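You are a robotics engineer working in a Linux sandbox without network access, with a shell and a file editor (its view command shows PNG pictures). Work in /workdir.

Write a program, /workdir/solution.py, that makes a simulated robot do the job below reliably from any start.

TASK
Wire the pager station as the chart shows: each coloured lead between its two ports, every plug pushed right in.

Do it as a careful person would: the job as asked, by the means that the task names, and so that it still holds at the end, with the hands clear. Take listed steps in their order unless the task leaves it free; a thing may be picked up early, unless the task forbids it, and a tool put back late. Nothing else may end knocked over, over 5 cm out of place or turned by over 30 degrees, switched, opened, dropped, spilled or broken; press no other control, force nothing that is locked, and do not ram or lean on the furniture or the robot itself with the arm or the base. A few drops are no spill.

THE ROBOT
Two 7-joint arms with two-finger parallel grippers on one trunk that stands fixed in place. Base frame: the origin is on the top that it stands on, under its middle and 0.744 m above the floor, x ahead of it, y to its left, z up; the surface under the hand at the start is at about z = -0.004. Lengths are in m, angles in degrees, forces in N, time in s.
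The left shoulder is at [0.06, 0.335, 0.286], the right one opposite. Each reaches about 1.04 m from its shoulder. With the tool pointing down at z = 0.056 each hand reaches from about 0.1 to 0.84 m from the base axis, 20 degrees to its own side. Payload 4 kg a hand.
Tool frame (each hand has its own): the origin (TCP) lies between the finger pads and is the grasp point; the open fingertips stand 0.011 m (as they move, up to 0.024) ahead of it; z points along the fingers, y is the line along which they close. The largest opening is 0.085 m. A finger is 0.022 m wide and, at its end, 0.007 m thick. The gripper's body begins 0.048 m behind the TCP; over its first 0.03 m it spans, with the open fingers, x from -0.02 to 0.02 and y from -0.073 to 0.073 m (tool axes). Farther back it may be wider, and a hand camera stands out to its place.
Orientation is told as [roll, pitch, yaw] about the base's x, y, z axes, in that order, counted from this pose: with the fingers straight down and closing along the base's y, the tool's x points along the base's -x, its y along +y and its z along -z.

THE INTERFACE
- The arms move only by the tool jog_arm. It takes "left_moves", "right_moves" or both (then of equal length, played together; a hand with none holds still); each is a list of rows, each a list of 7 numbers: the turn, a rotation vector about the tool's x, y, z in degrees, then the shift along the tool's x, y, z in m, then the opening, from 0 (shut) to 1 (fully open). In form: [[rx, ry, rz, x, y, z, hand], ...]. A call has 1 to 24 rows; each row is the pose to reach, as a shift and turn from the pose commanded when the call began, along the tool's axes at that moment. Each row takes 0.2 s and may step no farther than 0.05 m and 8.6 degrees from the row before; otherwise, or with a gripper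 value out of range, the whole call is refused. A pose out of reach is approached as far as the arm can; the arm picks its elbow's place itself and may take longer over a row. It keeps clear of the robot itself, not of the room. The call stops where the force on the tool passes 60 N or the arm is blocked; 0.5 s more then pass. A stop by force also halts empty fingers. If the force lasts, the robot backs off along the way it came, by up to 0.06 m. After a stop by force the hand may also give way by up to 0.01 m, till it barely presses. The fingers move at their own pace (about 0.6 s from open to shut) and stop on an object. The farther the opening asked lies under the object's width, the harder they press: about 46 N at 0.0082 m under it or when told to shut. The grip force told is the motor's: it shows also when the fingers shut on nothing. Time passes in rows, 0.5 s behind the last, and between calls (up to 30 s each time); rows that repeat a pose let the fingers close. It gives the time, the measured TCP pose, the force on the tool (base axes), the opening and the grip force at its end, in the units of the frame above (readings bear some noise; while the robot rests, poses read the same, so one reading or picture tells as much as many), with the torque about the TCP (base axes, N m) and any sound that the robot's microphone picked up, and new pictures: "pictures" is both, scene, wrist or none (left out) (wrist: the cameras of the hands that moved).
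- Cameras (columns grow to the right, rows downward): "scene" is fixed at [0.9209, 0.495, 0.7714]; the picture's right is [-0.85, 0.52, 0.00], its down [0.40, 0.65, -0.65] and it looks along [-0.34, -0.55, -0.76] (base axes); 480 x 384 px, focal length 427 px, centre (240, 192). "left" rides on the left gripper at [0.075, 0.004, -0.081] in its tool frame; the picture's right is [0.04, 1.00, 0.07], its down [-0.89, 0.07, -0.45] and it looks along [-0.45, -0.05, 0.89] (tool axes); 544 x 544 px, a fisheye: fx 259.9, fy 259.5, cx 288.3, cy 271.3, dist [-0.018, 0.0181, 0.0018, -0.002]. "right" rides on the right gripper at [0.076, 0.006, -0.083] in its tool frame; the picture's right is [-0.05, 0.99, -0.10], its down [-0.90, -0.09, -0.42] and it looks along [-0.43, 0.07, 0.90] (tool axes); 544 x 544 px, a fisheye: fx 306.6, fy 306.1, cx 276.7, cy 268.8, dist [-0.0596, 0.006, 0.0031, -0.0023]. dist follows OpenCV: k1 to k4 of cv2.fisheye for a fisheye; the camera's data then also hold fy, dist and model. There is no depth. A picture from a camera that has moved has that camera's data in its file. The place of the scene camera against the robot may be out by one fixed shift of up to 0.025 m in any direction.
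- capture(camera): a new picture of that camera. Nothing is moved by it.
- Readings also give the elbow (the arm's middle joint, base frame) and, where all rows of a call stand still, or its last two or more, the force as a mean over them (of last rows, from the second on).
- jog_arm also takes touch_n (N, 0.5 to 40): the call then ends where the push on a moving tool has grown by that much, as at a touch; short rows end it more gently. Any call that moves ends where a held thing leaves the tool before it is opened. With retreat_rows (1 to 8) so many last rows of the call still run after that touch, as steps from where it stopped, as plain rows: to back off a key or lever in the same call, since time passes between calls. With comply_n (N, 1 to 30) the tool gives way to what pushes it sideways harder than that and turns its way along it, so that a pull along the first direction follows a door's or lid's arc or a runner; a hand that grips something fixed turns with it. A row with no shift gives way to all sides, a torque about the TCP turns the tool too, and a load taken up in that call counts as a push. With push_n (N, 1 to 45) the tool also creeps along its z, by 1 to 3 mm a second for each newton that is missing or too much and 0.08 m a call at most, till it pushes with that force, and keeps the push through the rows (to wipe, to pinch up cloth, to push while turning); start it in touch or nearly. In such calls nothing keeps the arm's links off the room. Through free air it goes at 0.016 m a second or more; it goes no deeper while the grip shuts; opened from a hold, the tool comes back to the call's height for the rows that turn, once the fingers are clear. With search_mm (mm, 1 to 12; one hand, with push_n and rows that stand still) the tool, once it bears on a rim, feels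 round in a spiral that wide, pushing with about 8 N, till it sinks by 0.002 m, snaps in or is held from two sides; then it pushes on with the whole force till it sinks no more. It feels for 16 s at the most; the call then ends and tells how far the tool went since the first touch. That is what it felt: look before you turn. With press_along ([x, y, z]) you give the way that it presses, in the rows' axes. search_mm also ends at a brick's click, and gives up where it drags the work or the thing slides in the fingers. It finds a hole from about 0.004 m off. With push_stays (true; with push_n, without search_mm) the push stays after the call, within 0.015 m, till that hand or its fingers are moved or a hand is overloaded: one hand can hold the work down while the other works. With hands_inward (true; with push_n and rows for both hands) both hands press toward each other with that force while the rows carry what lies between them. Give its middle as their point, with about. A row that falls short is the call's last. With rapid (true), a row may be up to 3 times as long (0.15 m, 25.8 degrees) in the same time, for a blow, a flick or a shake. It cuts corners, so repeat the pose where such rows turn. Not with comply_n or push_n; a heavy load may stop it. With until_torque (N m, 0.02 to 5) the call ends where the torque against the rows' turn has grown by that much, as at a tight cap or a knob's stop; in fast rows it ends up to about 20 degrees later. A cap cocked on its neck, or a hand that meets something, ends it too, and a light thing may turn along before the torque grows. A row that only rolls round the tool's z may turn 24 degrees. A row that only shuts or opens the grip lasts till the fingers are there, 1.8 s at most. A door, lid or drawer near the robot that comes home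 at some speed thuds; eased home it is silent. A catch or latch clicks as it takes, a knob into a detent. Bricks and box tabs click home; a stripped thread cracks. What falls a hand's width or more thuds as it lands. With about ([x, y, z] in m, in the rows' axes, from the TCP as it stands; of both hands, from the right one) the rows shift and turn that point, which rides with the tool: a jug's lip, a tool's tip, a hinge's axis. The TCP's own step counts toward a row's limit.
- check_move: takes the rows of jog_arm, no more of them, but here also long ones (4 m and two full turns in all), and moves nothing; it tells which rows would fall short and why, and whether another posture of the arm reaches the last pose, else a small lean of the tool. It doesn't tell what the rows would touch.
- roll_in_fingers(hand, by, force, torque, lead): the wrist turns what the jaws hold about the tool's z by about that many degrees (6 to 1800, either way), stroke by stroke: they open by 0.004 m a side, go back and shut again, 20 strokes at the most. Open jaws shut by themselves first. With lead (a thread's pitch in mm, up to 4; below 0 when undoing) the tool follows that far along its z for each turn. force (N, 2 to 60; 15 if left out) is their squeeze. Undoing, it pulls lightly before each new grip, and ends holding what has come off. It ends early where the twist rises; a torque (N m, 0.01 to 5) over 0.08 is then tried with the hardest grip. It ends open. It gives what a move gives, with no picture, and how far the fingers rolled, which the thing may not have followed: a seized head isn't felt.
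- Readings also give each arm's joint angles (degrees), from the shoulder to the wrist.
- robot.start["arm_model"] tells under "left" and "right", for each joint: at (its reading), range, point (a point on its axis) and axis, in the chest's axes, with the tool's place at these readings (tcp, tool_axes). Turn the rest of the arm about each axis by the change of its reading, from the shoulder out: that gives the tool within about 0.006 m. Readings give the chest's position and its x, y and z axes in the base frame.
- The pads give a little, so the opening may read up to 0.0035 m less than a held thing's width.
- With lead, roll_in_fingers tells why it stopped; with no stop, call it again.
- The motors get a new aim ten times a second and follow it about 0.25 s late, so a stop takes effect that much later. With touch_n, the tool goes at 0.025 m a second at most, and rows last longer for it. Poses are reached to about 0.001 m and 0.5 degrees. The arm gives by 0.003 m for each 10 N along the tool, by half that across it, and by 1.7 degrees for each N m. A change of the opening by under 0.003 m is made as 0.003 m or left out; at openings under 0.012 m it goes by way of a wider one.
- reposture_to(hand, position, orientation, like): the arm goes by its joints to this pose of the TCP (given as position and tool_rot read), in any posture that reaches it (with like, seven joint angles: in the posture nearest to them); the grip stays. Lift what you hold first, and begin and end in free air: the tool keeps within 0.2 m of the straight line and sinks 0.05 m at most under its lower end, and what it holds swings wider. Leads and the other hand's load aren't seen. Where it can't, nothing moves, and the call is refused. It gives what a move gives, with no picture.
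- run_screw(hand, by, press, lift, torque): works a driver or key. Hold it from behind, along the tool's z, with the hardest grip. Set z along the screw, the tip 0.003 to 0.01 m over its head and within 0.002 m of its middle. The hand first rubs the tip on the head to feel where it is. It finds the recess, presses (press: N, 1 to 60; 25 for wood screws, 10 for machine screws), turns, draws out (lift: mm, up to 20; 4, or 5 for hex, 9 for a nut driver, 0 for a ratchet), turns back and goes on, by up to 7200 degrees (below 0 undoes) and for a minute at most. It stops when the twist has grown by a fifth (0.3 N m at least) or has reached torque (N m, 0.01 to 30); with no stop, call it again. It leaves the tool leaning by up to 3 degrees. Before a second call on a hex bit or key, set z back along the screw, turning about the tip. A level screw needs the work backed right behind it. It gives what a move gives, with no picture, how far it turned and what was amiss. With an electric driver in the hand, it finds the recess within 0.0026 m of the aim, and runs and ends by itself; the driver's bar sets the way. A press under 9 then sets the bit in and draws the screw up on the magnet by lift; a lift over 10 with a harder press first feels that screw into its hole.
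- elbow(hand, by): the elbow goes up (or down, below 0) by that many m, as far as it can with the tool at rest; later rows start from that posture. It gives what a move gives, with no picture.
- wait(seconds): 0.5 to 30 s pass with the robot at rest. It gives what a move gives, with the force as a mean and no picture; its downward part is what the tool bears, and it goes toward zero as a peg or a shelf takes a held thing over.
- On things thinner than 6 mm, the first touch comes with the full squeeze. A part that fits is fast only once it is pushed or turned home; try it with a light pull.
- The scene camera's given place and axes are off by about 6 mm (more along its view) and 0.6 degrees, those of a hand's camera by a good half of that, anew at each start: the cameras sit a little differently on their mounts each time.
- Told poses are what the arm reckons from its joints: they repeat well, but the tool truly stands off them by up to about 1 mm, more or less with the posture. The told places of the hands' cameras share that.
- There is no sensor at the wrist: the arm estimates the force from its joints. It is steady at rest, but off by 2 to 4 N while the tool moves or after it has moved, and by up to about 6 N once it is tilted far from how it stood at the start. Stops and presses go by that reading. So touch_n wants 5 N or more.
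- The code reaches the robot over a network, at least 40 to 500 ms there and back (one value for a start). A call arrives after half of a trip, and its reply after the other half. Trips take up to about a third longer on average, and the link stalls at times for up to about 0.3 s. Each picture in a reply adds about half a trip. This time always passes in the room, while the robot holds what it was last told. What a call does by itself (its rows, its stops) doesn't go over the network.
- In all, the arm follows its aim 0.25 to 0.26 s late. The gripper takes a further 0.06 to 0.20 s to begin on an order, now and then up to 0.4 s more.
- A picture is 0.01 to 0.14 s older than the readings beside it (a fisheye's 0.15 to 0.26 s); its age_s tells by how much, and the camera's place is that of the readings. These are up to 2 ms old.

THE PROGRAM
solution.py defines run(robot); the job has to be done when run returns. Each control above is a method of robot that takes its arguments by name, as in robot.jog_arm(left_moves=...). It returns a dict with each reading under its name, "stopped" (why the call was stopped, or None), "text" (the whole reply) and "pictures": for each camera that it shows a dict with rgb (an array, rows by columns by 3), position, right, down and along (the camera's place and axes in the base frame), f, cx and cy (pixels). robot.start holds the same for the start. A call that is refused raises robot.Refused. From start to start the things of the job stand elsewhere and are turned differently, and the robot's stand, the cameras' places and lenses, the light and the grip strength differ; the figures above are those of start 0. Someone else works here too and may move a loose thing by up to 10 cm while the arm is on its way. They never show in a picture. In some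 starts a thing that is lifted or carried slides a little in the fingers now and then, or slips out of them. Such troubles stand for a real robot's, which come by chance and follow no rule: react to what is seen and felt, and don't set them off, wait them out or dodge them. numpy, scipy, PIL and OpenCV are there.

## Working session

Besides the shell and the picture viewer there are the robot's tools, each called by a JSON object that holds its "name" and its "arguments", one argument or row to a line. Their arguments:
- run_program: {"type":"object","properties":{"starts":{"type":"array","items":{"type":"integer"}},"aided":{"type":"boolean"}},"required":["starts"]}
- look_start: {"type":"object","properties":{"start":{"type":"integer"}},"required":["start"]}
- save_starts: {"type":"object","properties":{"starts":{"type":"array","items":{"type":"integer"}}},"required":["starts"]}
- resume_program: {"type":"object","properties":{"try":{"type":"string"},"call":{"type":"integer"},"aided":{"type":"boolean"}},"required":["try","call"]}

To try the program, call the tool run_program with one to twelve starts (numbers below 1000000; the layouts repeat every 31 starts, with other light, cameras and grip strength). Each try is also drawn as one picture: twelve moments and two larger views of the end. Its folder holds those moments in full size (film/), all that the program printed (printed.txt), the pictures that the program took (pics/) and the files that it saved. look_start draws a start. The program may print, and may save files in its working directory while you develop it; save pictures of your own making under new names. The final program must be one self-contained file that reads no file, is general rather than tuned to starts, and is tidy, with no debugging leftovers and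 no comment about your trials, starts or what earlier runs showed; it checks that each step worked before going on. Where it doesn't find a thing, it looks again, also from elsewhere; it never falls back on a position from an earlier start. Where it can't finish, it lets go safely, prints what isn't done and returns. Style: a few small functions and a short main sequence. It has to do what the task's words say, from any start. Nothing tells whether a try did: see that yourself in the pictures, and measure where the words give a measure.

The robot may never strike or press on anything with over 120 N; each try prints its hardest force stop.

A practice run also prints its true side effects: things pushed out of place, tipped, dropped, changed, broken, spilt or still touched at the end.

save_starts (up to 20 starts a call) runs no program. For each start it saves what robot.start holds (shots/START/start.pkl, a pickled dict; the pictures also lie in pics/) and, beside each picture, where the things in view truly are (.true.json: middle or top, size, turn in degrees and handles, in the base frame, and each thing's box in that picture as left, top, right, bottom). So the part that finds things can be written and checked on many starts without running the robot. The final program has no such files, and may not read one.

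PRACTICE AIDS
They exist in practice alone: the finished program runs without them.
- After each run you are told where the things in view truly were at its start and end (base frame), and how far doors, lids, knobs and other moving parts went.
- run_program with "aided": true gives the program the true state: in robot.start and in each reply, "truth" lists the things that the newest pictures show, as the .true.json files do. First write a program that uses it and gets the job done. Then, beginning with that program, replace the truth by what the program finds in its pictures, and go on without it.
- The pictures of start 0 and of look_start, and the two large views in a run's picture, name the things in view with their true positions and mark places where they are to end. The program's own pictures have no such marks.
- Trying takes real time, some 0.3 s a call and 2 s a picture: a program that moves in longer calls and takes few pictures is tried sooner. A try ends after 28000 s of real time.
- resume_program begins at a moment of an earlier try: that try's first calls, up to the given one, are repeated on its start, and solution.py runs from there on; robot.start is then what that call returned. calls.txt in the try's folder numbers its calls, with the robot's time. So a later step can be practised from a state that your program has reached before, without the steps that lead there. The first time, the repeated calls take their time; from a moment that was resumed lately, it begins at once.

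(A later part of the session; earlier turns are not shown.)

```bash
cd /workdir && cat src/6_job.py
```

```text
# ---------------------------------------------------------------- looking at the table

class Bench:
    """The two hands, and what their cameras have told of the table."""

    def __init__(self, robot):
        self.hands = self.left, self.right = Hand(robot, "left"), Hand(robot, "right")
        self.station = self.chart = None
        self.views = []
        self.seated = set()     # ports whose plug is pushed home
        self.laid = {}          # for each lead that was lifted, about where its far end lies
        self.tried = []         # places where plugs were sought since the last one was seated

    def other(self, hand):
        return self.left if hand is self.right else self.right

    def hand_for(self, port):
        return self.left if PORTS[port] > 0.06 else self.right

    def open_ports(self, colour=None):
        return [port for port in range(len(PORTS))
                if port not in self.seated and (not colour or colour == self.chart[port])]

    def tries(self, plug):
        return sum(np.linalg.norm(plug.centre - place) < 0.02 for place in self.tried)

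    def make_room(self, hand, place):
        """Sends the other hand aside if it is near the place where this one is going."""
        other = self.other(hand)
        if other.sign * (other.position[1] - place[1]) < 0.27:
            other.withdraw()
            other.hover(np.array([0.45, place[1] + 0.34 * other.sign, 0.26]), attitude(180))

    def survey(self):
        """Both hands look down at the table and find the station."""
        places = np.roll(SURVEY_PLACES, -len(self.tried), axis=0)
        for ahead, aside in (places[0], *places):
            frame = self.station or Station(WORK_AREA, 0.0)
            for hand in sorted(self.hands, key=lambda hand: hand.sign * frame.local(hand.position)[1]):
                hand.unwind()
                hand.hover(frame.at([ahead, aside * hand.sign, 0.3]),
                           attitude(frame.yaw + 180, -4 * frame.along))
                hand.opening = FULL_OPENING
            self.views = [hand.look() for hand in self.hands]
            station = find_station(self.views, (self.left.table + self.right.table) / 2, frame)
            self.station = station or self.station
            if station and np.linalg.norm(station.origin - frame.origin) < 0.03:
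                return
        raise Setback("the station is not to be seen")

    def free_spot(self, near, hands, colour=None):
        """A place on the table near another, in easy reach and clear of leads, for a plug of this colour."""
        step = 0.002
        cells = grid(np.arange(0.04, 0.27, step), np.arange(-0.45, 0.45, step), 0)
        area = self.station.at(cells)
        taken = np.max([view.sample(view.leads * view.visible, area) for view in self.views], axis=0) > 0.3
        for port in self.seated:
            taken |= (cells[..., 0] < 0.1) & (abs(cells[..., 1] - PORTS[port]) < 0.005)
        if colour in self.laid:
            taken |= np.linalg.norm(area - self.laid[colour], axis=-1) < 0.04
        room = ndimage.distance_transform_edt(np.pad(~taken, 1), step)[1:-1, 1:-1]
        way = np.linalg.norm(area - near, axis=-1)
        stretch = sum(np.maximum(np.linalg.norm((area - hand.shoulder)[..., :2], axis=-1), 0.65)
                      for hand in hands)
        return area[peaks(np.minimum(room, 0.06) - 1.5 * way ** 2 - stretch, 1, 1)[0]]

    def calibrate(self, hand):
        """Finds how the hand's camera sits, and the table's height by touch."""
        hand.opening = FULL_OPENING
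        station, axes = self.station, attitude(self.station.yaw + 180)
        for ahead in (0.18, 0.22, 0.15):
            hand.hover(station.at([ahead, 0.2 * hand.sign, 0.09]), axes)
            shift = camera_shift(hand.look(), hand)
            if shift is not None:
                hand.camera_shift = hand.camera_shift + shift
                break
        spot = self.free_spot(station.at([0.14, 0.18 * hand.sign, 0]), [hand])
        self.make_room(hand, spot)
        hand.move(spot + CARRY_HEIGHT * UP, axes)
        hand.opening = 0
        hand.move(spot + 0.05 * UP, axes)
        if not hand.shift(-0.048 * UP, rows=24, touch_n=6)["stopped"]:
            raise Setback("the table was not felt")
        hand.table, hand.calibrated = hand.position[2] - FINGERTIP, True
        hand.withdraw()

    def prepare(self):
        for hand in self.hands:
            if not hand.calibrated:
                self.calibrate(hand)
        self.read_chart()
        self.survey()

    def read_chart(self):
        station = self.station
        hand = self.left if station.origin[1] > 0 else self.right
        hand.opening = FULL_OPENING
        self.make_room(hand, station.origin)
        for ahead, aside in ((-0.09, 0), (-0.08, 0.07), (-0.1, -0.06)):
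            hand.reach(station.at([ahead, aside * hand.sign, 0.32]), attitude(station.yaw, 25 * station.along))
            self.chart = chart_colours(hand.look(), station)
            if self.chart:
                return
        raise Setback("the chart cannot be read")

    def in_port(self, port):
        """The plug that belongs in this port, as it sits there."""
        outward = self.station.outward
        return Plug(self.chart[port], self.station.port(port) + PLUG_HALF_LENGTH * outward, -outward)

    def port_of(self, plug):
        """The port that this plug sticks in, or None."""
        return next((port for port in range(len(PORTS)) if plug.axis @ self.station.outward < -0.9
                     and np.linalg.norm(plug.centre - self.in_port(port).centre) < 0.013), None)

    def filled(self, port):
        """From 0 to 1, how much of the right plug is seen in this port."""
        plug, body = self.in_port(port), grid(np.linspace(-0.011, 0.005, 6), [-0.003, 0, 0.003], 0)
        return max(view.sample(view.colours[plug.colour], plug.at(body + (0, aside, 0))).mean()
                   for view in [self.nearest_view(plug)] for aside in (-0.003, 0, 0.003))

    def nearest_view(self, plug):
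        return min(self.views, key=lambda view: np.linalg.norm(view.position - plug.centre))

    def check_seated(self):
        """Strikes off plugs that have left their ports; after a pop, each has to be pressed again."""
        if any([hand.heard("pop") for hand in self.hands]):
            log('POP')
            self.seated.clear()
        log('filled', [round(float(self.filled(port)), 2) for port in range(10)])
        self.seated = {port for port in self.seated if self.filled(port) > 0.35}

    def without_seated(self, view, but=None):
        for port in self.seated - {but}:
            view.hide(self.in_port(port).at(grid([-0.024, 0.05], [-0.008, 0.008], [-0.004, 0.004])))
        return view

    def loose_plugs(self, colour):
        middle = self.station.at([0.2, 0, PLUG_RADIUS])
        found = [(score - 0.5 * np.linalg.norm(plug.centre - view.position) - 0.1 * self.tries(plug), plug)
                 for view in self.views for score, plug in spot_plugs(view, colour, middle, (0.33, 0.62))]
        return best_apart(found, len(self.open_ports(colour)))

    def handholds(self, hand, place):
        """The seated plugs that the other hand can take while this one works at a place."""
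        aside = self.station.local(place)[1]
        return [self.in_port(port) for port in self.seated
                if self.hand_for(port) is not hand and hand.sign * (aside - PORTS[port]) > 0.16]

    def runs_under(self, colour):
        """Whether this lead is seen at the station's foot."""
        foot = self.station.at(grid(BASE_RIM + 0.004, np.arange(-0.36, 0.36, 0.001), 0.002))
        return any(view.sample(view.mask(colour, 1.4) * view.visible, foot).max() > 0.6 for view in self.views)

    def must_wait(self, plug, port):
        """Whether the plug's lead runs under the station while there is nothing to tip that by."""
        return self.runs_under(plug.colour) and not self.handholds(self.hand_for(port), plug.centre)

    def clutter(self, plug):
        return clutter(self.nearest_view(plug), plug, GRIP_PLACES[0])

    def effort(self, plug, port, waiting):
        """Low for a plug that lies free. Leads near the station go before others can cover them, and
        while a hand has a lead that must wait, the other hand goes first."""
        ahead, aside, _ = self.station.local(plug.centre)
        return (10 * self.clutter(plug) + 3 * ahead + 2 * (ahead < 0.035) + 0.5 * abs(aside - PORTS[port])
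                + 0.5 * self.tries(plug) - (plug.colour in self.laid)
                + 3 * (port in waiting) + 1.5 * (self.hand_for(port) in map(self.hand_for, waiting)))

    def choices(self, colours):
        """Each loose plug of these colours that is in sight, with each port that it may go to."""
        behind = self.station.at(grid([-0.6, -0.3, -0.02], np.linspace(-0.35, 0.35, 5), 0))
        for view in self.views:
            self.without_seated(view).hide(behind)
        return [(plug, port) for colour in filter(self.open_ports, colours)
                for plug in self.loose_plugs(colour) for port in self.open_ports(colour)]

    def choose(self):
        """The plug that is best taken next, and its port. A lead is finished before another is begun;
        if its loose end cannot be had, it is taken again by its plugged end."""
        for port in self.open_ports():
            if self.filled(port) > 0.65 and self.tries(self.in_port(port)) < 3:
                return self.in_port(port), port
        begun = [port for port in self.seated
                 if self.open_ports(self.chart[port]) and self.tries(self.in_port(port)) < 3]
        choices = self.choices([self.chart[port] for port in begun] or COLOURS)
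        hopeless = self.tried and all(self.tries(plug) >= 3 for plug, _ in choices)
        if begun and (hopeless or len(self.tried) >= 5):
            return self.in_port(begun[0]), begun[0]
        if not choices:
            self.tried.append(self.station.origin)
            raise Setback("no plug for the open ports is to be seen")
        waiting = [port for plug, port in choices if self.must_wait(plug, port)]
        log('waiting', sorted(set(waiting)))
        return min(choices, key=lambda choice: self.effort(*choice, waiting))

    def examine(self, hand, rough):
        """Looks at a plug from close by; returns it as it lies, how well that fits, and the top view."""
        roomy = self.station.at([0.17, 0.3 * hand.sign, 0])
        beside = min(rough.at([[-0.005, 0.1, 0.09], [-0.005, -0.1, 0.09]]),
                     key=lambda place: np.linalg.norm(place - roomy))
        views, port = [], self.port_of(rough)
        for place in (beside, rough.at([-0.005, 0, 0.09])):
            hand.hover(place, attitude(yaw_of(rough.axis)))
            views.append(self.without_seated(hand.look(), but=port))
        if port is None:
            plug, fit = locate_plug(views, rough, self.station)
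        else:
            centre = hand.over(self.in_port(port).centre, self.station.scale * PORT_HEIGHT)
            plug, fit = locate_along(views, Plug(rough.colour, centre, -self.station.outward), self.station.scale,
                                     np.linspace(-0.014, 0.004, 10), np.linspace(-0.008, 0.008, 9))
        log('fit', plug, fit)
        if fit < (0.37 if port is None else 0.25):
            raise Setback(f"the {plug.colour} plug is not where it was")
        if plug.centre[2] < hand.table + PLUG_RADIUS + 0.0015 and abs(plug.axis[2]) < 0.11:
            plug = Plug(plug.colour, hand.over(plug.centre, PLUG_RADIUS), heading(yaw_of(plug.axis)))
        return plug, fit, views[1]


# ---------------------------------------------------------------- holding the station

def hold_down(hand, station, port):
    """Presses the shut fingertips on a bare part of the station's top, to this hand's side of a port."""
    aside = min((y for y in BARE_TOPS if hand.sign * (y - PORTS[port]) > 0.105), key=lambda y: hand.sign * y)
    axes = attitude(station.yaw + 180, -20 * hand.sign * station.outward)
    above = station.at([-0.035, aside, STATION_HEIGHT]) - FINGERTIP * axes[:, 2] + 0.015 * UP
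    hand.opening = 0
    hand.move(hand.over(above + 0.03 * hand.sign * station.along, 0.18), axes)
    hand.move(above, axes, step=0.025)
    if not hand.shift(-0.027 * UP, rows=9, touch_n=TOUCH)["stopped"]:
        raise Setback("the station was not felt")
    hand.shift(0 * UP, rows=5, push_n=HOLD_DOWN_FORCE, push_stays=True,
               press_along=(-UP @ hand.axes).tolist())


def tip(hand, station, angle):
    """Turns the hand, and the station with it, about the station's rear edge."""
    edge = station.at([-STATION_DEPTH - BASE_RIM, 0, 0])
    turns = turn(-np.linspace(0, angle, 9)[1:, None] * station.along)
    hand.jog([(edge + part @ (hand.position - edge), part @ hand.axes) for part in turns])


@contextmanager
def front_raised(bench, hand, handholds):
    """Keeps the station's front a little off the table, by one of its seated plugs."""
    if not handholds:
        raise Setback("a lead is caught, and the station cannot be tipped yet")
    rough = min(handholds, key=lambda plug: 10 * bench.clutter(plug) + abs(plug.centre[1] - 0.2 * hand.sign))
    hand.withdraw()
    hand.hover(hand.over(rough.centre, 0.2), attitude(bench.station.yaw + 180))
    grasp(hand, bench.examine(hand, rough)[0], -0.005)
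    free = hand.force
    tip(hand, bench.station, TILT)
    log('tipped', bench.station.local(hand.position), hand.force)
    try:
        yield
    finally:
        tip(hand, bench.station, -TILT)
        log('lowered', bench.station.local(hand.position), hand.force - free)
        let_go(hand)
        hand.withdraw()


# ---------------------------------------------------------------- handling leads

def grasp(hand, plug, along):
    """Takes the plug at a place along it; notes how it lies in the tool's frame."""
    yaw = yaw_of(plug.axis)
    point = plug.at([along, 0, 0])
    axes = hand.reaching(point + 0.02 * UP, attitude(yaw, swing(heading(yaw), plug.axis)))
    position = point - (FINGERTIP - 0.006) * axes[:, 2]
    lowest = position[2] - abs(axes[2]) @ (PAD_HALF_WIDTH, PLUG_OPENING / 2 + 0.007, FINGERTIP)
    position = position + max(hand.table + 0.001 - lowest, 0) * UP
    hand.opening = PLUG_OPENING
    hand.move(position + 0.075 * UP, axes)
    hand.move(position + 0.02 * UP, axes, within=0.001, touch_n=TOUCH)
    hand.move(position, axes, step=0.004, within=0.0035, touch_n=TOUCH)
    miss = hand.position - position
    hand.grip(0)
    centre, axis = (plug.centre - hand.position) @ hand.axes, plug.axis @ hand.axes
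    hand.held = Plug(plug.colour, centre * (1, 0, 1), unit(axis * (1, 0, 1)))
    log('grasp', along, hand.held, hand.width, (miss * 1000).round(1))
    check_grip(hand)


def check_grip(hand):
    thinnest = TAIL_RADIUS if hand.held.centre[0] < -0.02 else PLUG_RADIUS
    if not thinnest - 0.0009 < hand.width / 2 < PLUG_RADIUS + 0.0009:
        raise Setback(f"the {hand.held.colour} plug is not properly between the fingers")


def check_slide(hand, view, scale):
    """Makes sure by a picture that the plug still lies in the fingers as it was taken."""
    check_grip(hand)
    plug, fit = locate_along([view], hand.plug, scale, np.linspace(-0.012, 0.012, 13), [0])
    log('slide', (plug.centre - hand.plug.centre) @ plug.axis * 1000, fit)
    if fit < 0.15 or np.linalg.norm(plug.centre - hand.plug.centre) > 0.004:
        raise Setback(f"the {plug.colour} plug has slid in the fingers")


def squarely_held(plug):
    """Whether this grip can push the plug home."""
    return -0.011 < plug.centre[0] < 0.0015 and plug.centre[2] < 0.0215 and abs(plug.axis[2]) < 0.15


def let_go(hand):
    hand.grip(PLUG_OPENING + 0.006)
    hand.held = None


def lift_clear(bench, hand):
    """Lifts a lead by its plug; the other hand helps if it lies under the station.
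    Tells whether it hangs free, which it does not if it is looped round another lead."""
    colour = hand.held.colour
    aloft = bench.station.at([0.15, bench.station.local(hand.position)[1], HANGING_HEIGHT])
    axes = hand.reaching(aloft, hand.upright)
    free = hand.reach(aloft, axes, touch_n=TOUCH)
    check_grip(hand)
    if not free and (hand.height < PINNED_HEIGHT or bench.runs_under(colour)):
        log('caught', bench.station.local(hand.position), hand.force)
        with front_raised(bench, bench.other(hand), bench.handholds(hand, hand.position)):
            free = hand.reach(aloft, axes, touch_n=TOUCH)
        check_grip(hand)
    if hand.height < PINNED_HEIGHT:
        raise Setback(f"the {colour} lead is still caught")
    return free


def lay_out(bench, hand, port):
    """Lowers a hanging lead so that its far plug comes to lie on a free spot."""
    station, colour = bench.station, hand.held.colour
    for view in bench.views:
        view.leads -= view.colours[colour]
    far_port = max(bench.open_ports(colour), key=lambda other: abs(other - port))
    spot = bench.free_spot(station.at([0.2, PORTS[port], 0]), {hand, bench.hand_for(far_port)}, colour)
    bench.laid[colour] = spot
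    log('spot', station.local(spot))
    for place in (hand.position, spot, station.port(port)):
        bench.make_room(hand, place)
    for place in (hand.over(spot - 0.04 * station.outward, HANGING_HEIGHT),
                  station.at([0.06, PORTS[port], 0.25]), station.at([0.06, PORTS[port], CARRY_HEIGHT])):
        hand.hover(place, attitude(station.yaw + 180), step=0.015)
        check_grip(hand)


def carry(bench, hand, place, axes):
    """Takes the plug over a place, slowly, so that a caught cord is felt."""
    hand.move(hand.over(hand.position, CARRY_HEIGHT), hand.axes, touch_n=CORD_FORCE)
    if np.linalg.norm(hand.force) > TOUCH:
        raise Setback(f"the {hand.held.colour} lead is caught")
    bench.make_room(hand, place)
    hand.hover(hand.over(place, CARRY_HEIGHT), axes, touch_n=TOUCH)


def put_down(bench, hand):
    """Lays the held plug on a free spot, or as near to that as its cord allows. The more often a
    freed lead has to be taken anew, the farther it is drawn out."""
    colour = hand.held.colour
    if hand.width > 0.002 and bench.port_of(hand.plug) is None:
        farther = 0.02 * min(len(bench.tried), 4) * (colour in bench.laid)
        spot = bench.free_spot(hand.over(hand.position + farther * bench.station.outward, 0),
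                               {hand, bench.hand_for(bench.chart.index(colour))}, colour)
        log('put down', bench.station.local(spot))
        hand.relax(0)
        with suppress(Setback):
            carry(bench, hand, spot, hand.upright)
        hand.relax(0)
        hand.reach(hand.over(hand.position, FINGERTIP + 0.004), hand.axes, touch_n=TOUCH)
    let_go(hand)


def stand_back(bench):
    """Empties the hands and lifts them clear."""
    for hand in sorted(bench.hands, key=lambda hand: hand.held is not None):
        if hand.held:
            put_down(bench, hand)
        hand.withdraw()


# ---------------------------------------------------------------- plugging

def pose_for(hand, station, front, sag=SAG):
    """The hand's pose that holds its plug square to the station, with the body's front there."""
    level = turn(swing(hand.held.axis, np.array([-1.0, 0, 0])))
    axes = attitude(station.yaw + 180, sag * station.along) @ level
    return front - axes @ hand.held.front, axes


def sight_port(hand, station, port):
    """Looks past the held plug at the port; returns the port's mouth."""
    for aside in (0.06, -0.06, 0.075):
        place = station.at([0.03, PORTS[port] + aside * hand.sign, 0.075])
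        hand.move(*pose_for(hand, station, place), touch_n=CORD_FORCE)
        view = hand.look()
        check_slide(hand, view, station.scale)
        mouth = find_port(view, station, port)
        log('port', port, None if mouth is None else (station.local(mouth) - station.local(station.port(port))) * 1000)
        if mouth is not None:
            return mouth
    raise Setback(f"port {port + 1} is not where it was")


def bear_on(hand, station, force, tilt=0):
    """One step towards feeling just this force, with the held plug kept square to the station."""
    step = np.clip(GIVE * (hand.force - force), -0.004, 0.004)
    hand.jog([(hand.position + step, pose_for(hand, station, 0, tilt)[1])], about=hand.held.front.tolist())


def pull(hand, station, force):
    """Pulls the held plug away from the station with up to this force; tells whether it came."""
    free, start = hand.force, hand.position
    for _ in range(14):
        bear_on(hand, station, free - force * station.outward)
        if (hand.position - start) @ station.outward > 0.02:
            hand.heard("pop")
            return True
    hand.relax(free)
    return False


def push_home(hand, station):
    """Feels for the hole ahead of the held plug, then pushes and rocks it; tells whether it snapped in."""
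    free, n = hand.force, STATE['n']
    hand.heard("snap")
    hand.shift(0 * UP, rows=3, push_n=SEARCH_FORCE, search_mm=7, about=hand.held.front.tolist(),
               press_along=(-station.outward @ hand.axes).tolist())
    for force, tilt in product(SEATING_FORCES, ROCKING):
        if "snap" in hand.sounds:
            break
        bear_on(hand, station, free + force * station.outward, tilt)
    log('snap', "snap" in hand.sounds, STATE['n'] - n, hand.force)
    hand.relax(free)
    return hand.heard("snap")


def plug_in(bench, hand, port):
    station, colour = bench.station, hand.held.colour
    carry(bench, hand, station.at([0.06, PORTS[port], 0]), attitude(station.yaw + 180))
    mouth = sight_port(hand, station, port)
    hold_down(bench.other(hand), station, port)
    position, axes = pose_for(hand, station, mouth + 0.026 * station.outward - 0.001 * UP)
    hand.move(position + 0.04 * UP + 0.005 * station.outward, axes)
    hand.move(position, axes, step=0.015, within=0.001)
    check_grip(hand)
    if push_home(hand, station):
        bench.seated.add(port)
        bench.tried.clear()
    elif pull(hand, station, TOUCH):
        raise Setback(f"the {colour} plug did not go into port {port + 1}")
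    let_go(hand)


def press_again(bench, hand, port):
    """Pushes home a plug that already sticks in its port: it has to click or to hold a light pull."""
    station = bench.station
    hold_down(bench.other(hand), station, port)
    if not any(push_home(hand, station) or not pull(hand, station, TOUCH) for _ in range(2)):
        raise Setback(f"the {hand.held.colour} plug was loose in port {port + 1}")
    bench.seated.add(port)
    bench.tried.clear()
    let_go(hand)


def unplug(bench, hand, port):
    hold_down(bench.other(hand), bench.station, port)
    came = pull(hand, bench.station, UNPLUGGING_FORCE)
    if hand.heard("pop") or came:
        bench.seated.discard(port)
    if not came:
        raise Setback(f"the plug does not come out of port {port + 1}")
    bench.laid.pop(hand.held.colour, None)
    bench.tried.clear()
    bench.make_room(hand, hand.position)


def handle(bench, rough, port):
    """Takes a plug and plugs it in. From a doubtful grip it is left to be put down and taken anew."""
    own = bench.hand_for(port)
    hand = own if np.linalg.norm((rough.centre - own.shoulder)[:2]) < 0.85 else bench.other(own)
    wanted = GRIP_PLACES[bench.tries(rough) % len(GRIP_PLACES)]
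    bench.tried.append(rough.centre)
    bench.make_room(hand, rough.centre)
    plug, fit, view = bench.examine(hand, rough)
    sticks_in = bench.port_of(plug)
    places = np.arange(-0.027, 0.018, 0.002) if sticks_in is None else np.arange(-0.011, -0.004, 0.002)
    along = min(places, key=lambda along: clutter(view, plug, along) + 2.5 * abs(along - wanted))
    log('clutter', [round(float(clutter(view, plug, a)), 3) for a in (along, wanted)])
    grasp(hand, plug, along)
    if sticks_in == port and port not in bench.seated:
        return press_again(bench, hand, port)
    if sticks_in is not None:
        unplug(bench, hand, sticks_in)
    elif clutter(view, plug, along, PLUG_OPENING / 2) > 0.06 and len(bench.tried) < 4:
        raise Setback(f"a cord may be caught with the {plug.colour} plug")
    if plug.colour not in bench.laid and lift_clear(bench, hand):
        lay_out(bench, hand, port)
    bench.laid.setdefault(plug.colour, plug.centre)
    if hand is own and fit > 0.59 - 0.04 * len(bench.tried) and squarely_held(hand.held):
        plug_in(bench, hand, port)


def run(robot):
    bench = Bench(robot)
    for _ in range(ROUNDS):
        try:
            stand_back(bench)
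            bench.survey()
            if not bench.chart:
                bench.prepare()
            bench.check_seated()
            if not bench.open_ports():
                break
            handle(bench, *bench.choose())
        except (Setback, robot.Refused) as trouble:
            print(f"Looking again: {trouble}.")
    stand_back(bench)
    left_open = ", ".join(str(port + 1) for port in bench.open_ports())
    print(f"Not done: no plug is seated in port {left_open}." if left_open else "All leads are plugged in.")
```

```bash
cd /workdir && cat src/1_head.py src/5_hand.py
```

```text
"""Wires the pager station as its chart shows.

The hands' cameras find the station, read the chart and find the plugs. One hand takes a plug
from the table and pushes it into its port while the other holds the station down.
Lengths are in m, angles in degrees, forces in N.
"""
from contextlib import contextmanager, suppress
from dataclasses import dataclass, replace
from itertools import combinations, product

import cv2
import numpy as np
from scipy import ndimage
from scipy.optimize import minimize
from scipy.spatial.transform import Rotation

UP = np.array([0.0, 0.0, 1.0])

# Robot
FULL_OPENING = 0.085
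FINGERTIP = 0.0242          # ahead of the TCP, with the fingers nearly shut
WRIST = 0.31                # behind the TCP
EASY_REACH = 0.68           # from shoulder to wrist, with the elbow still bent
FULL_REACH = 0.715
PAD_HALF_WIDTH = 0.011
USUAL_POSTURE = [5, 28, -10, 74, 6, 76, -15]
GIVE = np.array([0.0006, 0.0006, 0.0002])   # of the arm, for each newton

# Station. Its frame: x out of the front, y along the row of units, z up from the table.
PORTS = np.array([-0.2995, -0.208, -0.136, -0.0833, -0.0306, 0.0385, 0.0922, 0.1603, 0.214, 0.2995])
PORT_HEIGHT = 0.035
JACK_PORTS = range(4)       # these take thin, long pins; the others take power plugs
STATION_HEIGHT = 0.066
STATION_DEPTH = 0.105
BASE_RIM = 0.0045           # by which the base plate stands out
UNITS = ((-0.346, -0.252, 0.2), (-0.240, -0.176, 1.0), (-0.164, -0.003, 0.2),
         (0.009, 0.122, 0.7), (0.134, 0.240, 0.2), (0.252, 0.346, 0.2))   # from, to, lightness
BARE_TOPS = np.array([-0.208, -0.127, 0.03, 0.065, 0.1, 0.187, 0.299])    # no keys to press here

# Leads
COLOURS = {"red": (-42, 23, 0.36), "yellow": (23, 80, 0.34), "green": (80, 180, 0.23),
           "blue": (180, 243, 0.29), "purple": (243, 318, 0.22)}    # hue from, to, least saturation
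PLUG_HALF_LENGTH = 0.0143   # of the coloured body
PLUG_RADIUS = 0.0057
TAIL_RADIUS = 0.0035        # of the sleeve behind the body

# Handling
WORK_AREA = np.array([0.46, 0.0, 0.0])  # the middle of what both hands reach; looking begins here
ROUNDS = 45                 # of looking at the table and then handling one plug
SURVEY_PLACES = ((0.08, 0.22), (0.11, 0.27), (0.03, 0.17))      # ahead of the station, aside
CARRY_HEIGHT = 0.1          # of the TCP over the table
HANGING_HEIGHT = 0.49       # at which a whole lead hangs free
PINNED_HEIGHT = 0.16        # which a lead that lies under the station does not reach
PLUG_OPENING = 0.021        # of the fingers around a plug
GRIP_PLACES = (-0.003, -0.025, 0.013)   # along the plug from the middle of its body, the best first
HOLD_DOWN_FORCE = 42
SEARCH_FORCE = 23
SEATING_FORCES = (28, 32)
ROCKING = (0, 0, 0, 0, 0, 0, 0, 2, 4, 6, 3, 0, -2, -4, -2, 0)
SAG = 2.5                   # by which the push tips the plug
TOUCH = 8
CORD_FORCE = 11             # the most that a carried lead may pull
TILT = 10                   # of the station, to free a lead that lies under it
UNPLUGGING_FORCE = 38


class Setback(Exception):
    """A step did not work out; the table has to be looked at again."""


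# ---------------------------------------------------------------- geometry

def unit(vector):
    return vector / max(np.linalg.norm(vector), 1e-9)


def turn(rotation_vector):
    return Rotation.from_rotvec(rotation_vector, degrees=True).as_matrix()


def heading(yaw, pitch=0.0):
    yaw, pitch = np.radians([yaw, pitch])
    return np.array([np.cos(yaw) * np.cos(pitch), np.sin(yaw) * np.cos(pitch), np.sin(pitch)])


def yaw_of(vector):
    return np.degrees(np.arctan2(vector[1], vector[0]))


def wrap(angle, lowest=-180.0):
    return (angle - lowest) % 360 + lowest


def swing(start, end):
    """The rotation vector that turns one direction into another by the shortest way."""
    normal = np.cross(start, end)
    return unit(normal) * np.degrees(np.arctan2(np.linalg.norm(normal), start @ end))


def attitude(yaw, lean=(0.0, 0.0, 0.0)):
    """Tool axes: fingers down and camera looking towards yaw, then turned by lean."""
    return turn(lean) @ turn(yaw * UP) @ np.diag([-1.0, 1.0, -1.0])


def yaw_and_lean(axes):
    lean = swing(-UP, axes[:, 2])
    return yaw_of(-turn(-lean) @ axes[:, 0]), lean


def grid(xs, ys, zs):
    return np.stack(np.meshgrid(xs, ys, zs, indexing="ij"), axis=-1).squeeze()


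def maximise(score, start, steps):
    """Local search; returns the best parameters and their score."""
    start, steps = np.asarray(start, float), np.asarray(steps, float)
    simplex = np.vstack([np.zeros(len(start)), np.eye(len(start))])
    for size in (1.0, -0.5):
        best = minimize(lambda x: -score(start + x * steps), simplex[0], method="Nelder-Mead",
                        options={"initial_simplex": size * simplex, "xatol": 0.02, "fatol": 1e-4})
        start = start + best.x * steps
    return start, -best.fun


@dataclass
class Station:
    origin: np.ndarray
    yaw: float
    scale: float = 1.0

    def at(self, points):
        return self.origin + self.scale * np.asarray(points) @ turn(self.yaw * UP).T

    def local(self, points):
        return (points - self.origin) @ turn(self.yaw * UP) / self.scale

    def port(self, index):
        return self.at([0, PORTS[index], PORT_HEIGHT])

    @property
    def outward(self):
        return heading(self.yaw)

    @property
    def along(self):
        return heading(self.yaw + 90)


@dataclass
class Plug:
    colour: str
    centre: np.ndarray      # of the coloured body
    axis: np.ndarray        # towards the pin

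    def at(self, points):
        side = unit(np.cross(UP, self.axis))
        return self.centre + np.asarray(points) @ [self.axis, side, np.cross(self.axis, side)]

    @property
    def front(self):
        return self.centre + PLUG_HALF_LENGTH * self.axis


# ---------------------------------------------------------------- pictures

class View:
    """A picture from a hand's camera."""

    def __init__(self, picture, hand):
        self.lens = picture
        self.position = picture["position"] + hand.axes @ hand.camera_shift
        self.axes = np.column_stack([picture[name] for name in ("right", "down", "along")])
        rgb = np.float32(picture["rgb"])
        self.grey = rgb.mean(axis=2)
        self.visible = self._lens_circle()
        self._hide_gripper(hand)
        self.hue, self.saturation = balanced(rgb, self.visible > 0, self._lens_circle() > self.visible)
        self.colours = {colour: self.mask(colour) for colour in COLOURS}
        self.leads = sum(self.colours.values())

    def mask(self, colour, boost=1.0):
        """How surely each pixel has this colour, from 0 to 1."""
        low, high, least = COLOURS[colour]
        return np.clip(0.5 + (boost * self.saturation - least) / 0.16, 0, 1) * (wrap(self.hue, low) < high)

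    def pixels(self, points):
        lens, ray = self.lens, (points - self.position) @ self.axes
        off_axis = np.maximum(np.hypot(ray[..., 0], ray[..., 1]), 1e-9)
        angle = np.minimum(np.arctan2(off_axis, ray[..., 2]), 1.4)
        radius = angle * np.polyval([*lens["dist"][::-1], 1.0], angle ** 2)
        return (ray[..., :2] * (radius / off_axis)[..., None] * (lens["f"], lens["fy"])
                + (lens["cx"], lens["cy"]))

    def sample(self, image, points):
        return values_at(image, self.pixels(points))

    def hide(self, corners):
        cv2.fillConvexPoly(self.visible, cv2.convexHull(np.int32(self.pixels(corners.reshape(-1, 3)))), 0)

    def _lens_circle(self):
        middle = int(self.lens["cx"]), int(self.lens["cy"])
        rim = self.pixels(self.position + self.axes @ heading(0, 32))
        return cv2.circle(np.zeros_like(self.grey), middle, int(np.linalg.norm(rim - middle)), 1, -1)

    def _hide_gripper(self, hand):
        pad, tip = hand.width / 2, FINGERTIP - 0.013 * (hand.width / FULL_OPENING) ** 2
        parts = (grid([-0.012, 0.012], [pad - 0.001, pad + 0.016], [tip - 0.04, tip + 0.002]),
                 grid([-0.018, 0.018], [pad, pad + 0.04], [tip - 0.06, tip - 0.036]),
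                 grid([-0.02, 0.025], [0.005, 0.04, 0.075], [-0.07, -0.04]),
                 grid([-0.04, 0.04], [0.0, 0.04, 0.08], [-0.08, -0.052]))
        for part in parts:
            for side in (-1, 1):
                self.hide(hand.position + part * (1, side, 1) @ hand.axes.T)


def values_at(image, pixels):
    return ndimage.map_coordinates(image, [pixels[..., 1], pixels[..., 0]], order=1)


def typical(pixels, low, high):
    """The mean colour of the pixels between two percentiles of brightness."""
    ranked = pixels[pixels.sum(axis=1).argsort()]
    return ranked[len(ranked) * low // 100:len(ranked) * high // 100].mean(axis=0)


def balanced(rgb, visible, gripper):
    """Hue and saturation, with the light background as white and the gripper as grey."""
    def measure(white):
        level = dark.mean() / white.mean(axis=-1, keepdims=True)
        even = np.maximum(level + (rgb - dark) * (1 - level) / np.maximum(white - dark, 1), 0)
        hue, saturation, value = cv2.split(cv2.cvtColor(np.float32(even), cv2.COLOR_RGB2HSV))
        return hue, saturation * value / (value + 0.15), value

    rgb = cv2.GaussianBlur(rgb, (0, 0), 0.6)
    white, dark = typical(rgb[visible], 65, 85), typical(rgb[gripper], 10, 35)
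    _, saturation, value = measure(white)
    plain = (visible & (saturation < 0.25) & (value > 0.5))[::4, ::4, None]
    tint = ((ndimage.gaussian_filter(rgb[::4, ::4] * plain, (6, 6, 0)) + 0.02 * white)
            / (ndimage.gaussian_filter(np.float32(plain), (6, 6, 0)) + 0.02))
    return measure(cv2.resize(tint, visible.shape[::-1]))[:2]


def camera_shift(view, hand):
    """How far the camera truly sits from its told place, by the outline of the open pads."""
    corner = np.radians(np.linspace(0, 90, 5))
    x = np.r_[0.006 + 0.005 * np.cos(corner[2:]), np.linspace(0.004, -0.004, 5),
              -0.006 - 0.005 * np.sin(corner), np.full(10, -0.011)]
    z = np.r_[0.006 + 0.005 * np.sin(corner[2:]), np.full(5, 0.011),
              0.006 + 0.005 * np.cos(corner), np.linspace(0.003, -0.022, 10)]
    brightness = np.log(view.grey + 20)

    def contrast(shift, reach):
        steps = []
        for side in (-1, 1):
            outline = np.column_stack([x, np.full(len(x), side * hand.width / 2), z])
            edge = view.pixels(hand.position + (outline - shift[..., None, :]) @ hand.axes.T)
            across = np.gradient(edge, axis=-2)[..., ::-1] * (-side, side)
            across *= reach / np.linalg.norm(across, axis=-1, keepdims=True)
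            steps.append(values_at(brightness, edge + across) - values_at(brightness, edge - across))
        return np.mean(steps, axis=(0, -1))

    shifts = grid(*[np.linspace(-0.009, 0.009, 19)] * 3).reshape(-1, 3)
    rough = shifts[contrast(shifts, 2.0).argmax()]
    shift, sharpness = maximise(lambda shift: contrast(shift, 1.0), rough, [0.001] * 3)
    return shift if sharpness > 0.2 else None


# ---------------------------------------------------------------- moving

class Hand:
    """One arm with its gripper and camera."""

    def __init__(self, robot, side):
        self.robot, self.side = robot, side
        self.sign = 1 if side == "left" else -1
        self.shoulder = np.array([0.06, 0.335 * self.sign, 0.286])
        self.camera_shift = np.zeros(3)
        self.table = 0.0
        self.calibrated = False
        self.held = None        # the plug between the fingers, in the tool's frame
        self.sounds = ""
        self._read(robot.start)
        self.opening = min(self.width, FULL_OPENING)

    def _read(self, reply):
        self.position = np.array(reply[self.side + "_position"])
        angles = Rotation.from_euler("xyz", reply[self.side + "_tool_rot"], degrees=True)
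        self.axes = angles.as_matrix() @ attitude(0)
        self.force = np.array(reply[self.side + "_wrist_force"])
        self.width = reply[self.side + "_width"]
        self.joints = reply[self.side + "_joint angles"]
        self.sounds += str(reply.get("heard") or "")

    def heard(self, sound):
        """Whether this sound came during the hand's moves since it was last asked for."""
        came, self.sounds = sound in self.sounds, self.sounds.replace(sound, "")
        return came

    @property
    def upright(self):
        """The tool's axes without their lean."""
        return attitude(yaw_and_lean(self.axes)[0])

    @property
    def height(self):
        return self.position[2] - self.table

    @property
    def plug(self):
        """The held plug in the base frame."""
        return Plug(self.held.colour, self.position + self.axes @ self.held.centre, self.axes @ self.held.axis)

    def over(self, place, height):
        return np.array([place[0], place[1], self.table + height])

    def jog(self, poses, **options):
        """Runs through poses (position, axes), counted from the last reading."""
        rows = [[*Rotation.from_matrix(self.axes.T @ axes).as_rotvec(degrees=True),
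                 *(position - self.position) @ self.axes, self.opening / FULL_OPENING]
                for position, axes in poses]
        reply = self.robot.jog_arm(**{self.side + "_moves": np.array(rows).tolist()}, **options)
        self._read(reply)
        return reply

    def shift(self, by, rows=1, **options):
        return self.jog([(self.position + by * (row + 1) / rows, self.axes) for row in range(rows)],
                        **options)

    def grip(self, opening):
        self.opening = opening
        self.shift(0 * UP)

    def relax(self, free):
        """Gives way until the force is back at its free reading."""
        self.shift(GIVE * (self.force - free), rows=2)

    def withdraw(self):
        """Backs off along the fingers to well above the station."""
        rise = 0.18 - self.height
        if rise > 0.01:
            self.shift(rise * self.axes[:, 2] / self.axes[2, 2], rows=6)

    def unwind(self):
        """Swings the shoulder round, high over the table, if it is turned backwards."""
        if abs(self.joints[0]) > 90:
            aloft = self.shoulder + (0.5, 0, 0.12)
            self.reach(aloft, self.axes)
            self._read(self.robot.reposture_to(hand=self.side, position=aloft.tolist(),
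                                               orientation=[0, 0, 180], like=USUAL_POSTURE))

    def look(self):
        return View(self.shift(0 * UP, pictures="wrist")["pictures"][self.side], self)

    def reaching(self, position, axes):
        """The axes, leaning no more than it takes to keep the wrist within reach."""
        leans = grid(np.arange(-40, 41, 2), np.arange(-50, 51, 2), 0).reshape(-1, 3)
        leaning = axes @ turn(leans)
        reach = np.linalg.norm(position - WRIST * leaning[:, :, 2] - self.shoulder, axis=1)
        strain = 300 * np.maximum(reach, EASY_REACH) + 5000 * np.maximum(reach, FULL_REACH)
        return leaning[np.argmin(abs(leans) @ (3, 1, 0) + strain)]

    def _path(self, position, axes, step):
        """A straight path that turns the way round which the last joint has room for."""
        (yaw, lean), (end_yaw, end_lean) = yaw_and_lean(self.axes), yaw_and_lean(axes)
        bearing, end_bearing = yaw_of(self.position - self.shoulder), yaw_of(position - self.shoulder)
        joint = wrap(180 - self.sign * (yaw - bearing), self.joints[6] - 180)
        end_joint = 180 - self.sign * (end_yaw - end_bearing)
        nearest = wrap(end_joint, joint - 180)
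        end_joint = nearest if abs(nearest - joint) < 25 else wrap(end_joint, -165)
        spin = end_bearing - bearing - self.sign * (end_joint - joint)
        rows = 1 + int(max(np.linalg.norm(position - self.position) / step,
                           (abs(spin) + np.linalg.norm(end_lean - lean)) / 7.5))
        return [(self.position + part * (position - self.position),
                 attitude(yaw + part * spin, lean + part * (end_lean - lean)))
                for part in np.arange(1, rows + 1) / rows]

    def reach(self, position, axes, step=0.04, within=0.004, **options):
        """Goes to a pose and corrects what is left over; tells whether it got there."""
        for _ in range(5):
            stopped = self.jog(self._path(position, axes, step)[:24], **options)["stopped"]
            miss = np.linalg.norm(position - self.position)
            twist = np.degrees(Rotation.from_matrix(self.axes.T @ axes).magnitude())
            strained = np.linalg.norm(self.force) > options.get("touch_n", np.inf)
            if stopped or strained or (miss < within and twist < 1.5):
                break
        return miss < max(within, 0.005) and twist < 3

    def move(self, position, axes, **options):
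        if not self.reach(position, axes, **options):
            raise Setback(f"the {self.side} hand did not get to its place")

    def hover(self, position, axes, **options):
        self.move(position, self.reaching(position, axes), **options)
```

```bash
cd /workdir && cat src/2_station.py src/3_chart.py src/4_plug.py; cat dev/ed.py dev/brief.py dev/resume.sh
```

```text
# ---------------------------------------------------------------- finding the station

def station_top(step):
    """Points on the station's top and how light each is."""
    points = grid(np.arange(-STATION_DEPTH + 0.002, -0.002, step), np.arange(-0.344, 0.344, step),
                  STATION_HEIGHT)
    x, y = points[..., 0], points[..., 1]
    lightness = np.full(x.shape, 0.2, np.float32)
    for low, high, value in UNITS:
        lightness[(y > low) & (y < high)] = value
    keypad = (abs(y + 0.0525) < 0.0365) & (abs(x + 0.043) < 0.039)
    vents = (abs(y - 0.065) < 0.042) & (abs(x + 0.052) < 0.038)
    discs = (np.hypot(x + 0.052, y - 0.187) < 0.042) | (np.hypot(x + 0.052, y - 0.299) < 0.042)
    lightness[keypad], lightness[vents], lightness[discs] = 0.8, 0.55, 1.0
    return points, lightness


def correlation(first, second, weight):
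    (first_spread, joint), (_, second_spread) = np.cov(first.ravel(), second.ravel(),
                                                       aweights=weight.ravel() + 1e-9)
    return joint / np.sqrt(first_spread * second_spread + 1e-9)


def search_station(views):
    """The station's rough place, from a top view of the whole table."""
    points, lightness = station_top(0.005)
    area = grid(np.arange(-0.27, 0.21, 0.005), np.arange(-0.7, 0.7, 0.005), STATION_HEIGHT)
    whites = [np.percentile(view.grey[view.visible > 0], 75) for view in views]
    found = []
    for yaw in range(-36, 37, 3):
        frame = Station(WORK_AREA, yaw)
        plane = frame.at(area)
        seen = sum(view.sample(view.visible, plane) for view in views)
        light = sum(view.sample(view.grey * view.visible, plane) / white for view, white in zip(views, whites))
        top = np.float32((light + 0.01 * lightness.mean()) / (seen + 0.01))
        _, match, _, (column, row) = cv2.minMaxLoc(cv2.matchTemplate(top, lightness, cv2.TM_CCOEFF_NORMED))
        found.append((match, Station(frame.at(area[row, column] - points[0, 0]), yaw)))
    return max(found, key=lambda entry: entry[0])[1]


def find_station(views, table, expected):
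    """The station as the views show it, where it is expected or anywhere else, or None."""
    points, lightness = station_top(0.002)

    def station_of(x, y, yaw, scale):
        return Station(np.array([x, y, table]), yaw, scale)

    def likeness(parameters):
        top = station_of(*parameters).at(points)
        seen = [view.sample(view.visible, top) for view in views]
        return sum(part.mean() * correlation(view.sample(view.grey, top), lightness, part)
                   for view, part in zip(views, seen)) / max(sum(seen).mean(), 0.7)

    fits = [maximise(likeness, [*rough.origin[:2], rough.yaw, rough.scale], [0.005, 0.005, 1.5, 0.02])
            for rough in (expected, search_station(views))]
    best, match = max(fits, key=lambda fit: fit[1])
    return station_of(*best) if match > 0.55 and abs(best[3] - 1) < 0.12 else None


def find_port(view, station, index):
    """The mouth of a free port near where the station's place puts it, or None."""
    step = 0.0003
    face = next(value for low, high, value in UNITS if low < PORTS[index] < high)
    radius = np.linalg.norm(grid(0, *[np.arange(-33, 34) * step] * 2), axis=-1)
    hole = 0.002 if index in JACK_PORTS else 0.003
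    pattern = np.select([radius < hole, radius < 0.0075], [0.05, 0.65], face)
    pattern = cv2.GaussianBlur(np.float32(pattern), (0, 0), 2)
    plane = station.at(grid(0, *[np.arange(-70, 71) * step] * 2) + (0, PORTS[index], PORT_HEIGHT))
    matches = cv2.matchTemplate(view.sample(view.grey, plane), pattern, cv2.TM_CCOEFF_NORMED)
    _, match, _, (column, row) = cv2.minMaxLoc(matches)
    if match < 0.6:
        return None
    ray = plane[row + 33, column + 33] - view.position
    return view.position + ray * (station.port(index)[2] - view.position[2]) / ray[2]


# ---------------------------------------------------------------- reading the chart

def mean_over(image, shape):
    return cv2.filter2D(image, -1, np.float32(shape / shape.sum()), borderType=cv2.BORDER_CONSTANT)


def peaks(score, count, spacing):
    """The highest places of a map, as (row, column), at least spacing cells apart."""
    score, found = score.copy(), []
    for _ in range(count):
        row, column = np.unravel_index(score.argmax(), score.shape)
        found.append((row, column))
        cv2.circle(score, (int(column), int(row)), spacing, -9, -1)
    return found


def chart_dots(chart):
    """The likeliest dots in a map of one colour from which a line hangs, as (column, row, score)."""
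    up, side = np.mgrid[-24:25, -24:25]
    radius = np.hypot(up, side)
    widened = cv2.dilate(chart, np.ones((1, 11)))
    dot = mean_over(chart, radius < 3)
    line = mean_over(widened, (side == 0) & (up < -6))
    around = mean_over(chart, (abs(radius - 12) < 2) & (up > -5))
    above = mean_over(widened, (side == 0) & (abs(up - 13) < 3))
    score = np.minimum(dot, 2 * line) - 4 * around - above
    return [(column, row, score[row, column]) for row, column in peaks(score, 3, 20)]


def chart_colours(view, station):
    """The colour for each port, or None. The chart draws the ports as a row of dots, in the
    station's own order and spacing, and each lead as a line that hangs from two of them."""
    slope = station.at([-0.26, 0, 0.16]), heading(station.yaw + 180, 65), station.along
    cells = grid(np.arange(-0.15, 0.16, 0.001), np.arange(-0.4, 0.4, 0.001), 0)[..., :2]
    pixels = view.pixels(slope[0] + cells @ slope[1:])
    for boost in (1.3, 1.0, 1.7):
        dots = [[(*dot, colour) for dot in chart_dots(values_at(view.mask(colour, boost), pixels)) if dot[2] > 0.3]
                for colour in COLOURS]
        for pairs in product(*[combinations(same, 2) for same in dots]):
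            columns, rows, _, colours = zip(*sorted(sum(pairs, ())))
            misses = [places - np.polyval(np.polyfit(PORTS, places, 2), PORTS) for places in (columns, rows)]
            if np.hypot(*misses).max() < 0.017 * (columns[-1] - columns[0]):
                log('chart', boost, min(_), np.hypot(*misses).max() / (columns[-1] - columns[0]), min(rows), max(rows))
                return colours
    return None


# ---------------------------------------------------------------- finding plugs

def outline_match(view, plug, scale):
    """From 0 to 1, how well the colour's edge in the picture follows this plug's outline."""
    sight = unit(plug.centre - view.position)
    side = unit(np.cross(sight, plug.axis))
    near = np.cross(side, plug.axis) * np.sign(sight @ plug.axis)
    radius, half = scale * PLUG_RADIUS, scale * PLUG_HALF_LENGTH
    angles = np.radians(np.linspace(-70, 70, 10))[:, None]
    rim = half * plug.axis + 0.92 * radius * (np.sin(angles) * side + np.cos(angles) * near)
    flank = np.linspace(-half, half, 10)[1:-1, None] * plug.axis
    taper = np.linspace(0.004, 0.009, 3)[:, None]
    edges = [(rim, plug.axis), (-rim[[0, 1, -2, -1]], -plug.axis)]
    for way in (side, -side):
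        edges += [(flank + radius * way, way),
                  (-(half + taper) * plug.axis + scale * (0.004 - 0.17 * taper) * way, way)]
    points = plug.centre + np.vstack([edge for edge, _ in edges])
    outward = np.vstack([np.broadcast_to(way, edge.shape) for edge, way in edges])
    offsets = np.array([-0.0014, -0.0005, 0.0005, 0.0014])
    seen = view.sample(view.colours[plug.colour], points + offsets[:, None, None] * outward)
    return seen[:2].mean() - seen[2:].mean()


def spot_plugs(view, colour, middle, extent):
    """The plugs of one colour that lie about level with middle and within extent of it."""
    step = 0.0015
    plane = middle + grid(np.arange(-extent[0], extent[0], step), np.arange(-extent[1], extent[1], step), 0)
    mask = view.colours[colour] * view.visible
    top = view.sample(mask, plane)
    thickness = cv2.GaussianBlur(top, (0, 0), 3) - cv2.GaussianBlur(top, (0, 0), 12)
    body = grid(np.linspace(-0.012, 0.012, 7), [-0.0035, 0, 0.0035], 0).reshape(-1, 3)
    tail = grid(np.linspace(-0.028, -0.017, 5), 0, 0)
    ahead = grid([0.02, 0.023, 0.026], [-0.002, 0, 0.002], 0).reshape(-1, 3)
    beside = grid(np.linspace(-0.016, 0.016, 7), [-0.009, 0.009], 0).reshape(-1, 3)
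    parts = ((body, 1.0), (tail, 0.3), (ahead, -0.3), (beside, -0.7))
    found = []
    for cell in peaks(thickness, 6, 8):
        if thickness[cell] < 0.3:
            break
        centres = plane[cell] + grid(*[np.arange(-6, 7) * step] * 2, 0).reshape(-1, 1, 3)
        yaws = np.arange(0, 360, 10)
        turns = turn(yaws[:, None] * UP).transpose(0, 2, 1)[:, None]
        scores = sum(weight * view.sample(mask, centres + part @ turns).mean(axis=-1)
                     for part, weight in parts)
        which_yaw, which_centre = np.unravel_index(scores.argmax(), scores.shape)
        found.append((scores.max(), Plug(colour, centres[which_centre, 0], heading(yaws[which_yaw]))))
    return [(score, plug) for score, plug in found if score > 0.85]


def best_apart(scored, count):
    """The best of the scored plugs, each taken once."""
    plugs = []
    for _, plug in sorted(scored, key=lambda entry: -entry[0]):
        if all(np.linalg.norm(plug.centre - other.centre) > 0.02 for other in plugs):
            plugs.append(plug)
    return plugs[:count]


def fit_plug(views, guesses, scale):
    """The plug that fits the views best, starting from the best of the guesses, and how well it fits."""
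    def match(plug):
        return np.mean([outline_match(view, plug, scale) for view in views])

    def plug_of(x, y, z, yaw, pitch):
        return Plug(guess.colour, np.array([x, y, z]), heading(yaw, pitch))

    guess = max(guesses, key=match)
    start = [*guess.centre, yaw_of(guess.axis), np.degrees(np.arcsin(guess.axis[2]))]
    best, fit = maximise(lambda pose: match(plug_of(*pose)), start, [0.001, 0.001, 0.0015, 4, 4])
    return plug_of(*best), fit


def locate_plug(views, rough, station):
    """A plug's place, height and slope from two close views, and how well they fit."""
    fits = [(rough, 0.0)]
    heights = station.origin[2] + PLUG_RADIUS + np.arange(0, 0.055, 0.0025)
    for view in views:
        for seen in best_apart(spot_plugs(view, rough.colour, rough.centre, (0.05, 0.05)), 2):
            sight = view.position - seen.centre
            centres = seen.centre + np.outer((heights - seen.centre[2]) / sight[2], sight)
            for way in (1, -1):
                guesses = [Plug(rough.colour, centre, way * unit(seen.axis + slope * unit(sight)))
                           for centre in centres for slope in (0, -0.4, 0.4)]
                fits.append(fit_plug(views, guesses, station.scale))
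    return max(fits[1:] or fits, key=lambda fit: fit[1] - 5 * np.hypot(*(fit[0].centre - rough.centre)[:2]))


def locate_along(views, expected, scale, aheads, asides):
    """The place of a plug of known direction, shifted by about these amounts, and how well it fits."""
    def plug_of(shift):
        return replace(expected, centre=expected.at([*shift, 0]))

    def match(shift):
        return np.mean([outline_match(view, plug_of(shift), scale) for view in views])

    best, fit = maximise(match, max(product(aheads, asides), key=match), [0.001, 0.001])
    return plug_of(best), fit


def clutter(view, plug, along, aside=0.02):
    """How much of the room for the fingers is taken by leads, for a grip at this place on the plug."""
    room = grid(along + np.linspace(-0.013, 0.013, 27), np.linspace(-aside, aside, 41), -0.002)
    leads = view.sample(view.leads, plug.at(room))
    itself = view.sample(view.colours[plug.colour], plug.at(room)) * (abs(room[..., 1]) < 0.009)
    return np.mean((leads - itself) * (abs(room[..., 1]) > PLUG_RADIUS))


def edit(name,*pairs):
    import glob
    p=glob.glob(f'/workdir/src/{name}*')[0] if name[0].isdigit() else name; s=open(p).read()
    for a,b in zip(pairs[::2],pairs[1::2]):
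        if isinstance(a,tuple):
            i=s.index(a[0]); j=s.index(a[1],i+1) if a[1] else len(s); s=s[:i]+b+s[j:]
        else:
            assert s.count(a)==1,(s.count(a),a); s=s.replace(a,b)
    open(p,'w').write(s)
import sys,re,glob
for r in sorted(sum([glob.glob('/workdir/runs/'+a) for a in sys.argv[1:]],[])):
    o=[];n=''
    for l in open(r+'/log.txt'):
        if l.startswith('survey'): n=l.split()[2]
        if l.startswith('===='): o.append('|'+n+re.search(r"colour='(.)",l)[1]+re.search(r", (\d)\) cpu",l)[1])
        elif l.startswith('fit'): o.append(l.split()[-1][1:4])
        elif l.startswith('grasp'):
            a=float(l.split()[1]); o+= [] if abs(a+.003)<1e-4 else ['g%d'%round(a*1000)]
        elif l.startswith('snap'): o.append('S'+(l.split()[2] if l.split()[2]!='1' else '') if 'True' in l else 'NOSNAP')
        elif l.startswith('put'): o.append('DOWN')
        elif l.startswith('spot'): o.append('L')
        elif l.startswith('caught'): o.append('caught')
        elif l.startswith('POP'): o.append('POP')
        elif l.startswith('PRINT') and 'again' in l: o.append('!')
    print(r[-3:],' '.join(o))
#!/bin/bash
# resume.sh run call rounds
/workdir/dev/build.sh "ROUNDS=$3
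RESUME=\"\"\"$(grep "^$2 " /workdir/runs/$1/states.txt | head -1 | cut -d' ' -f2-)\"\"\""
```

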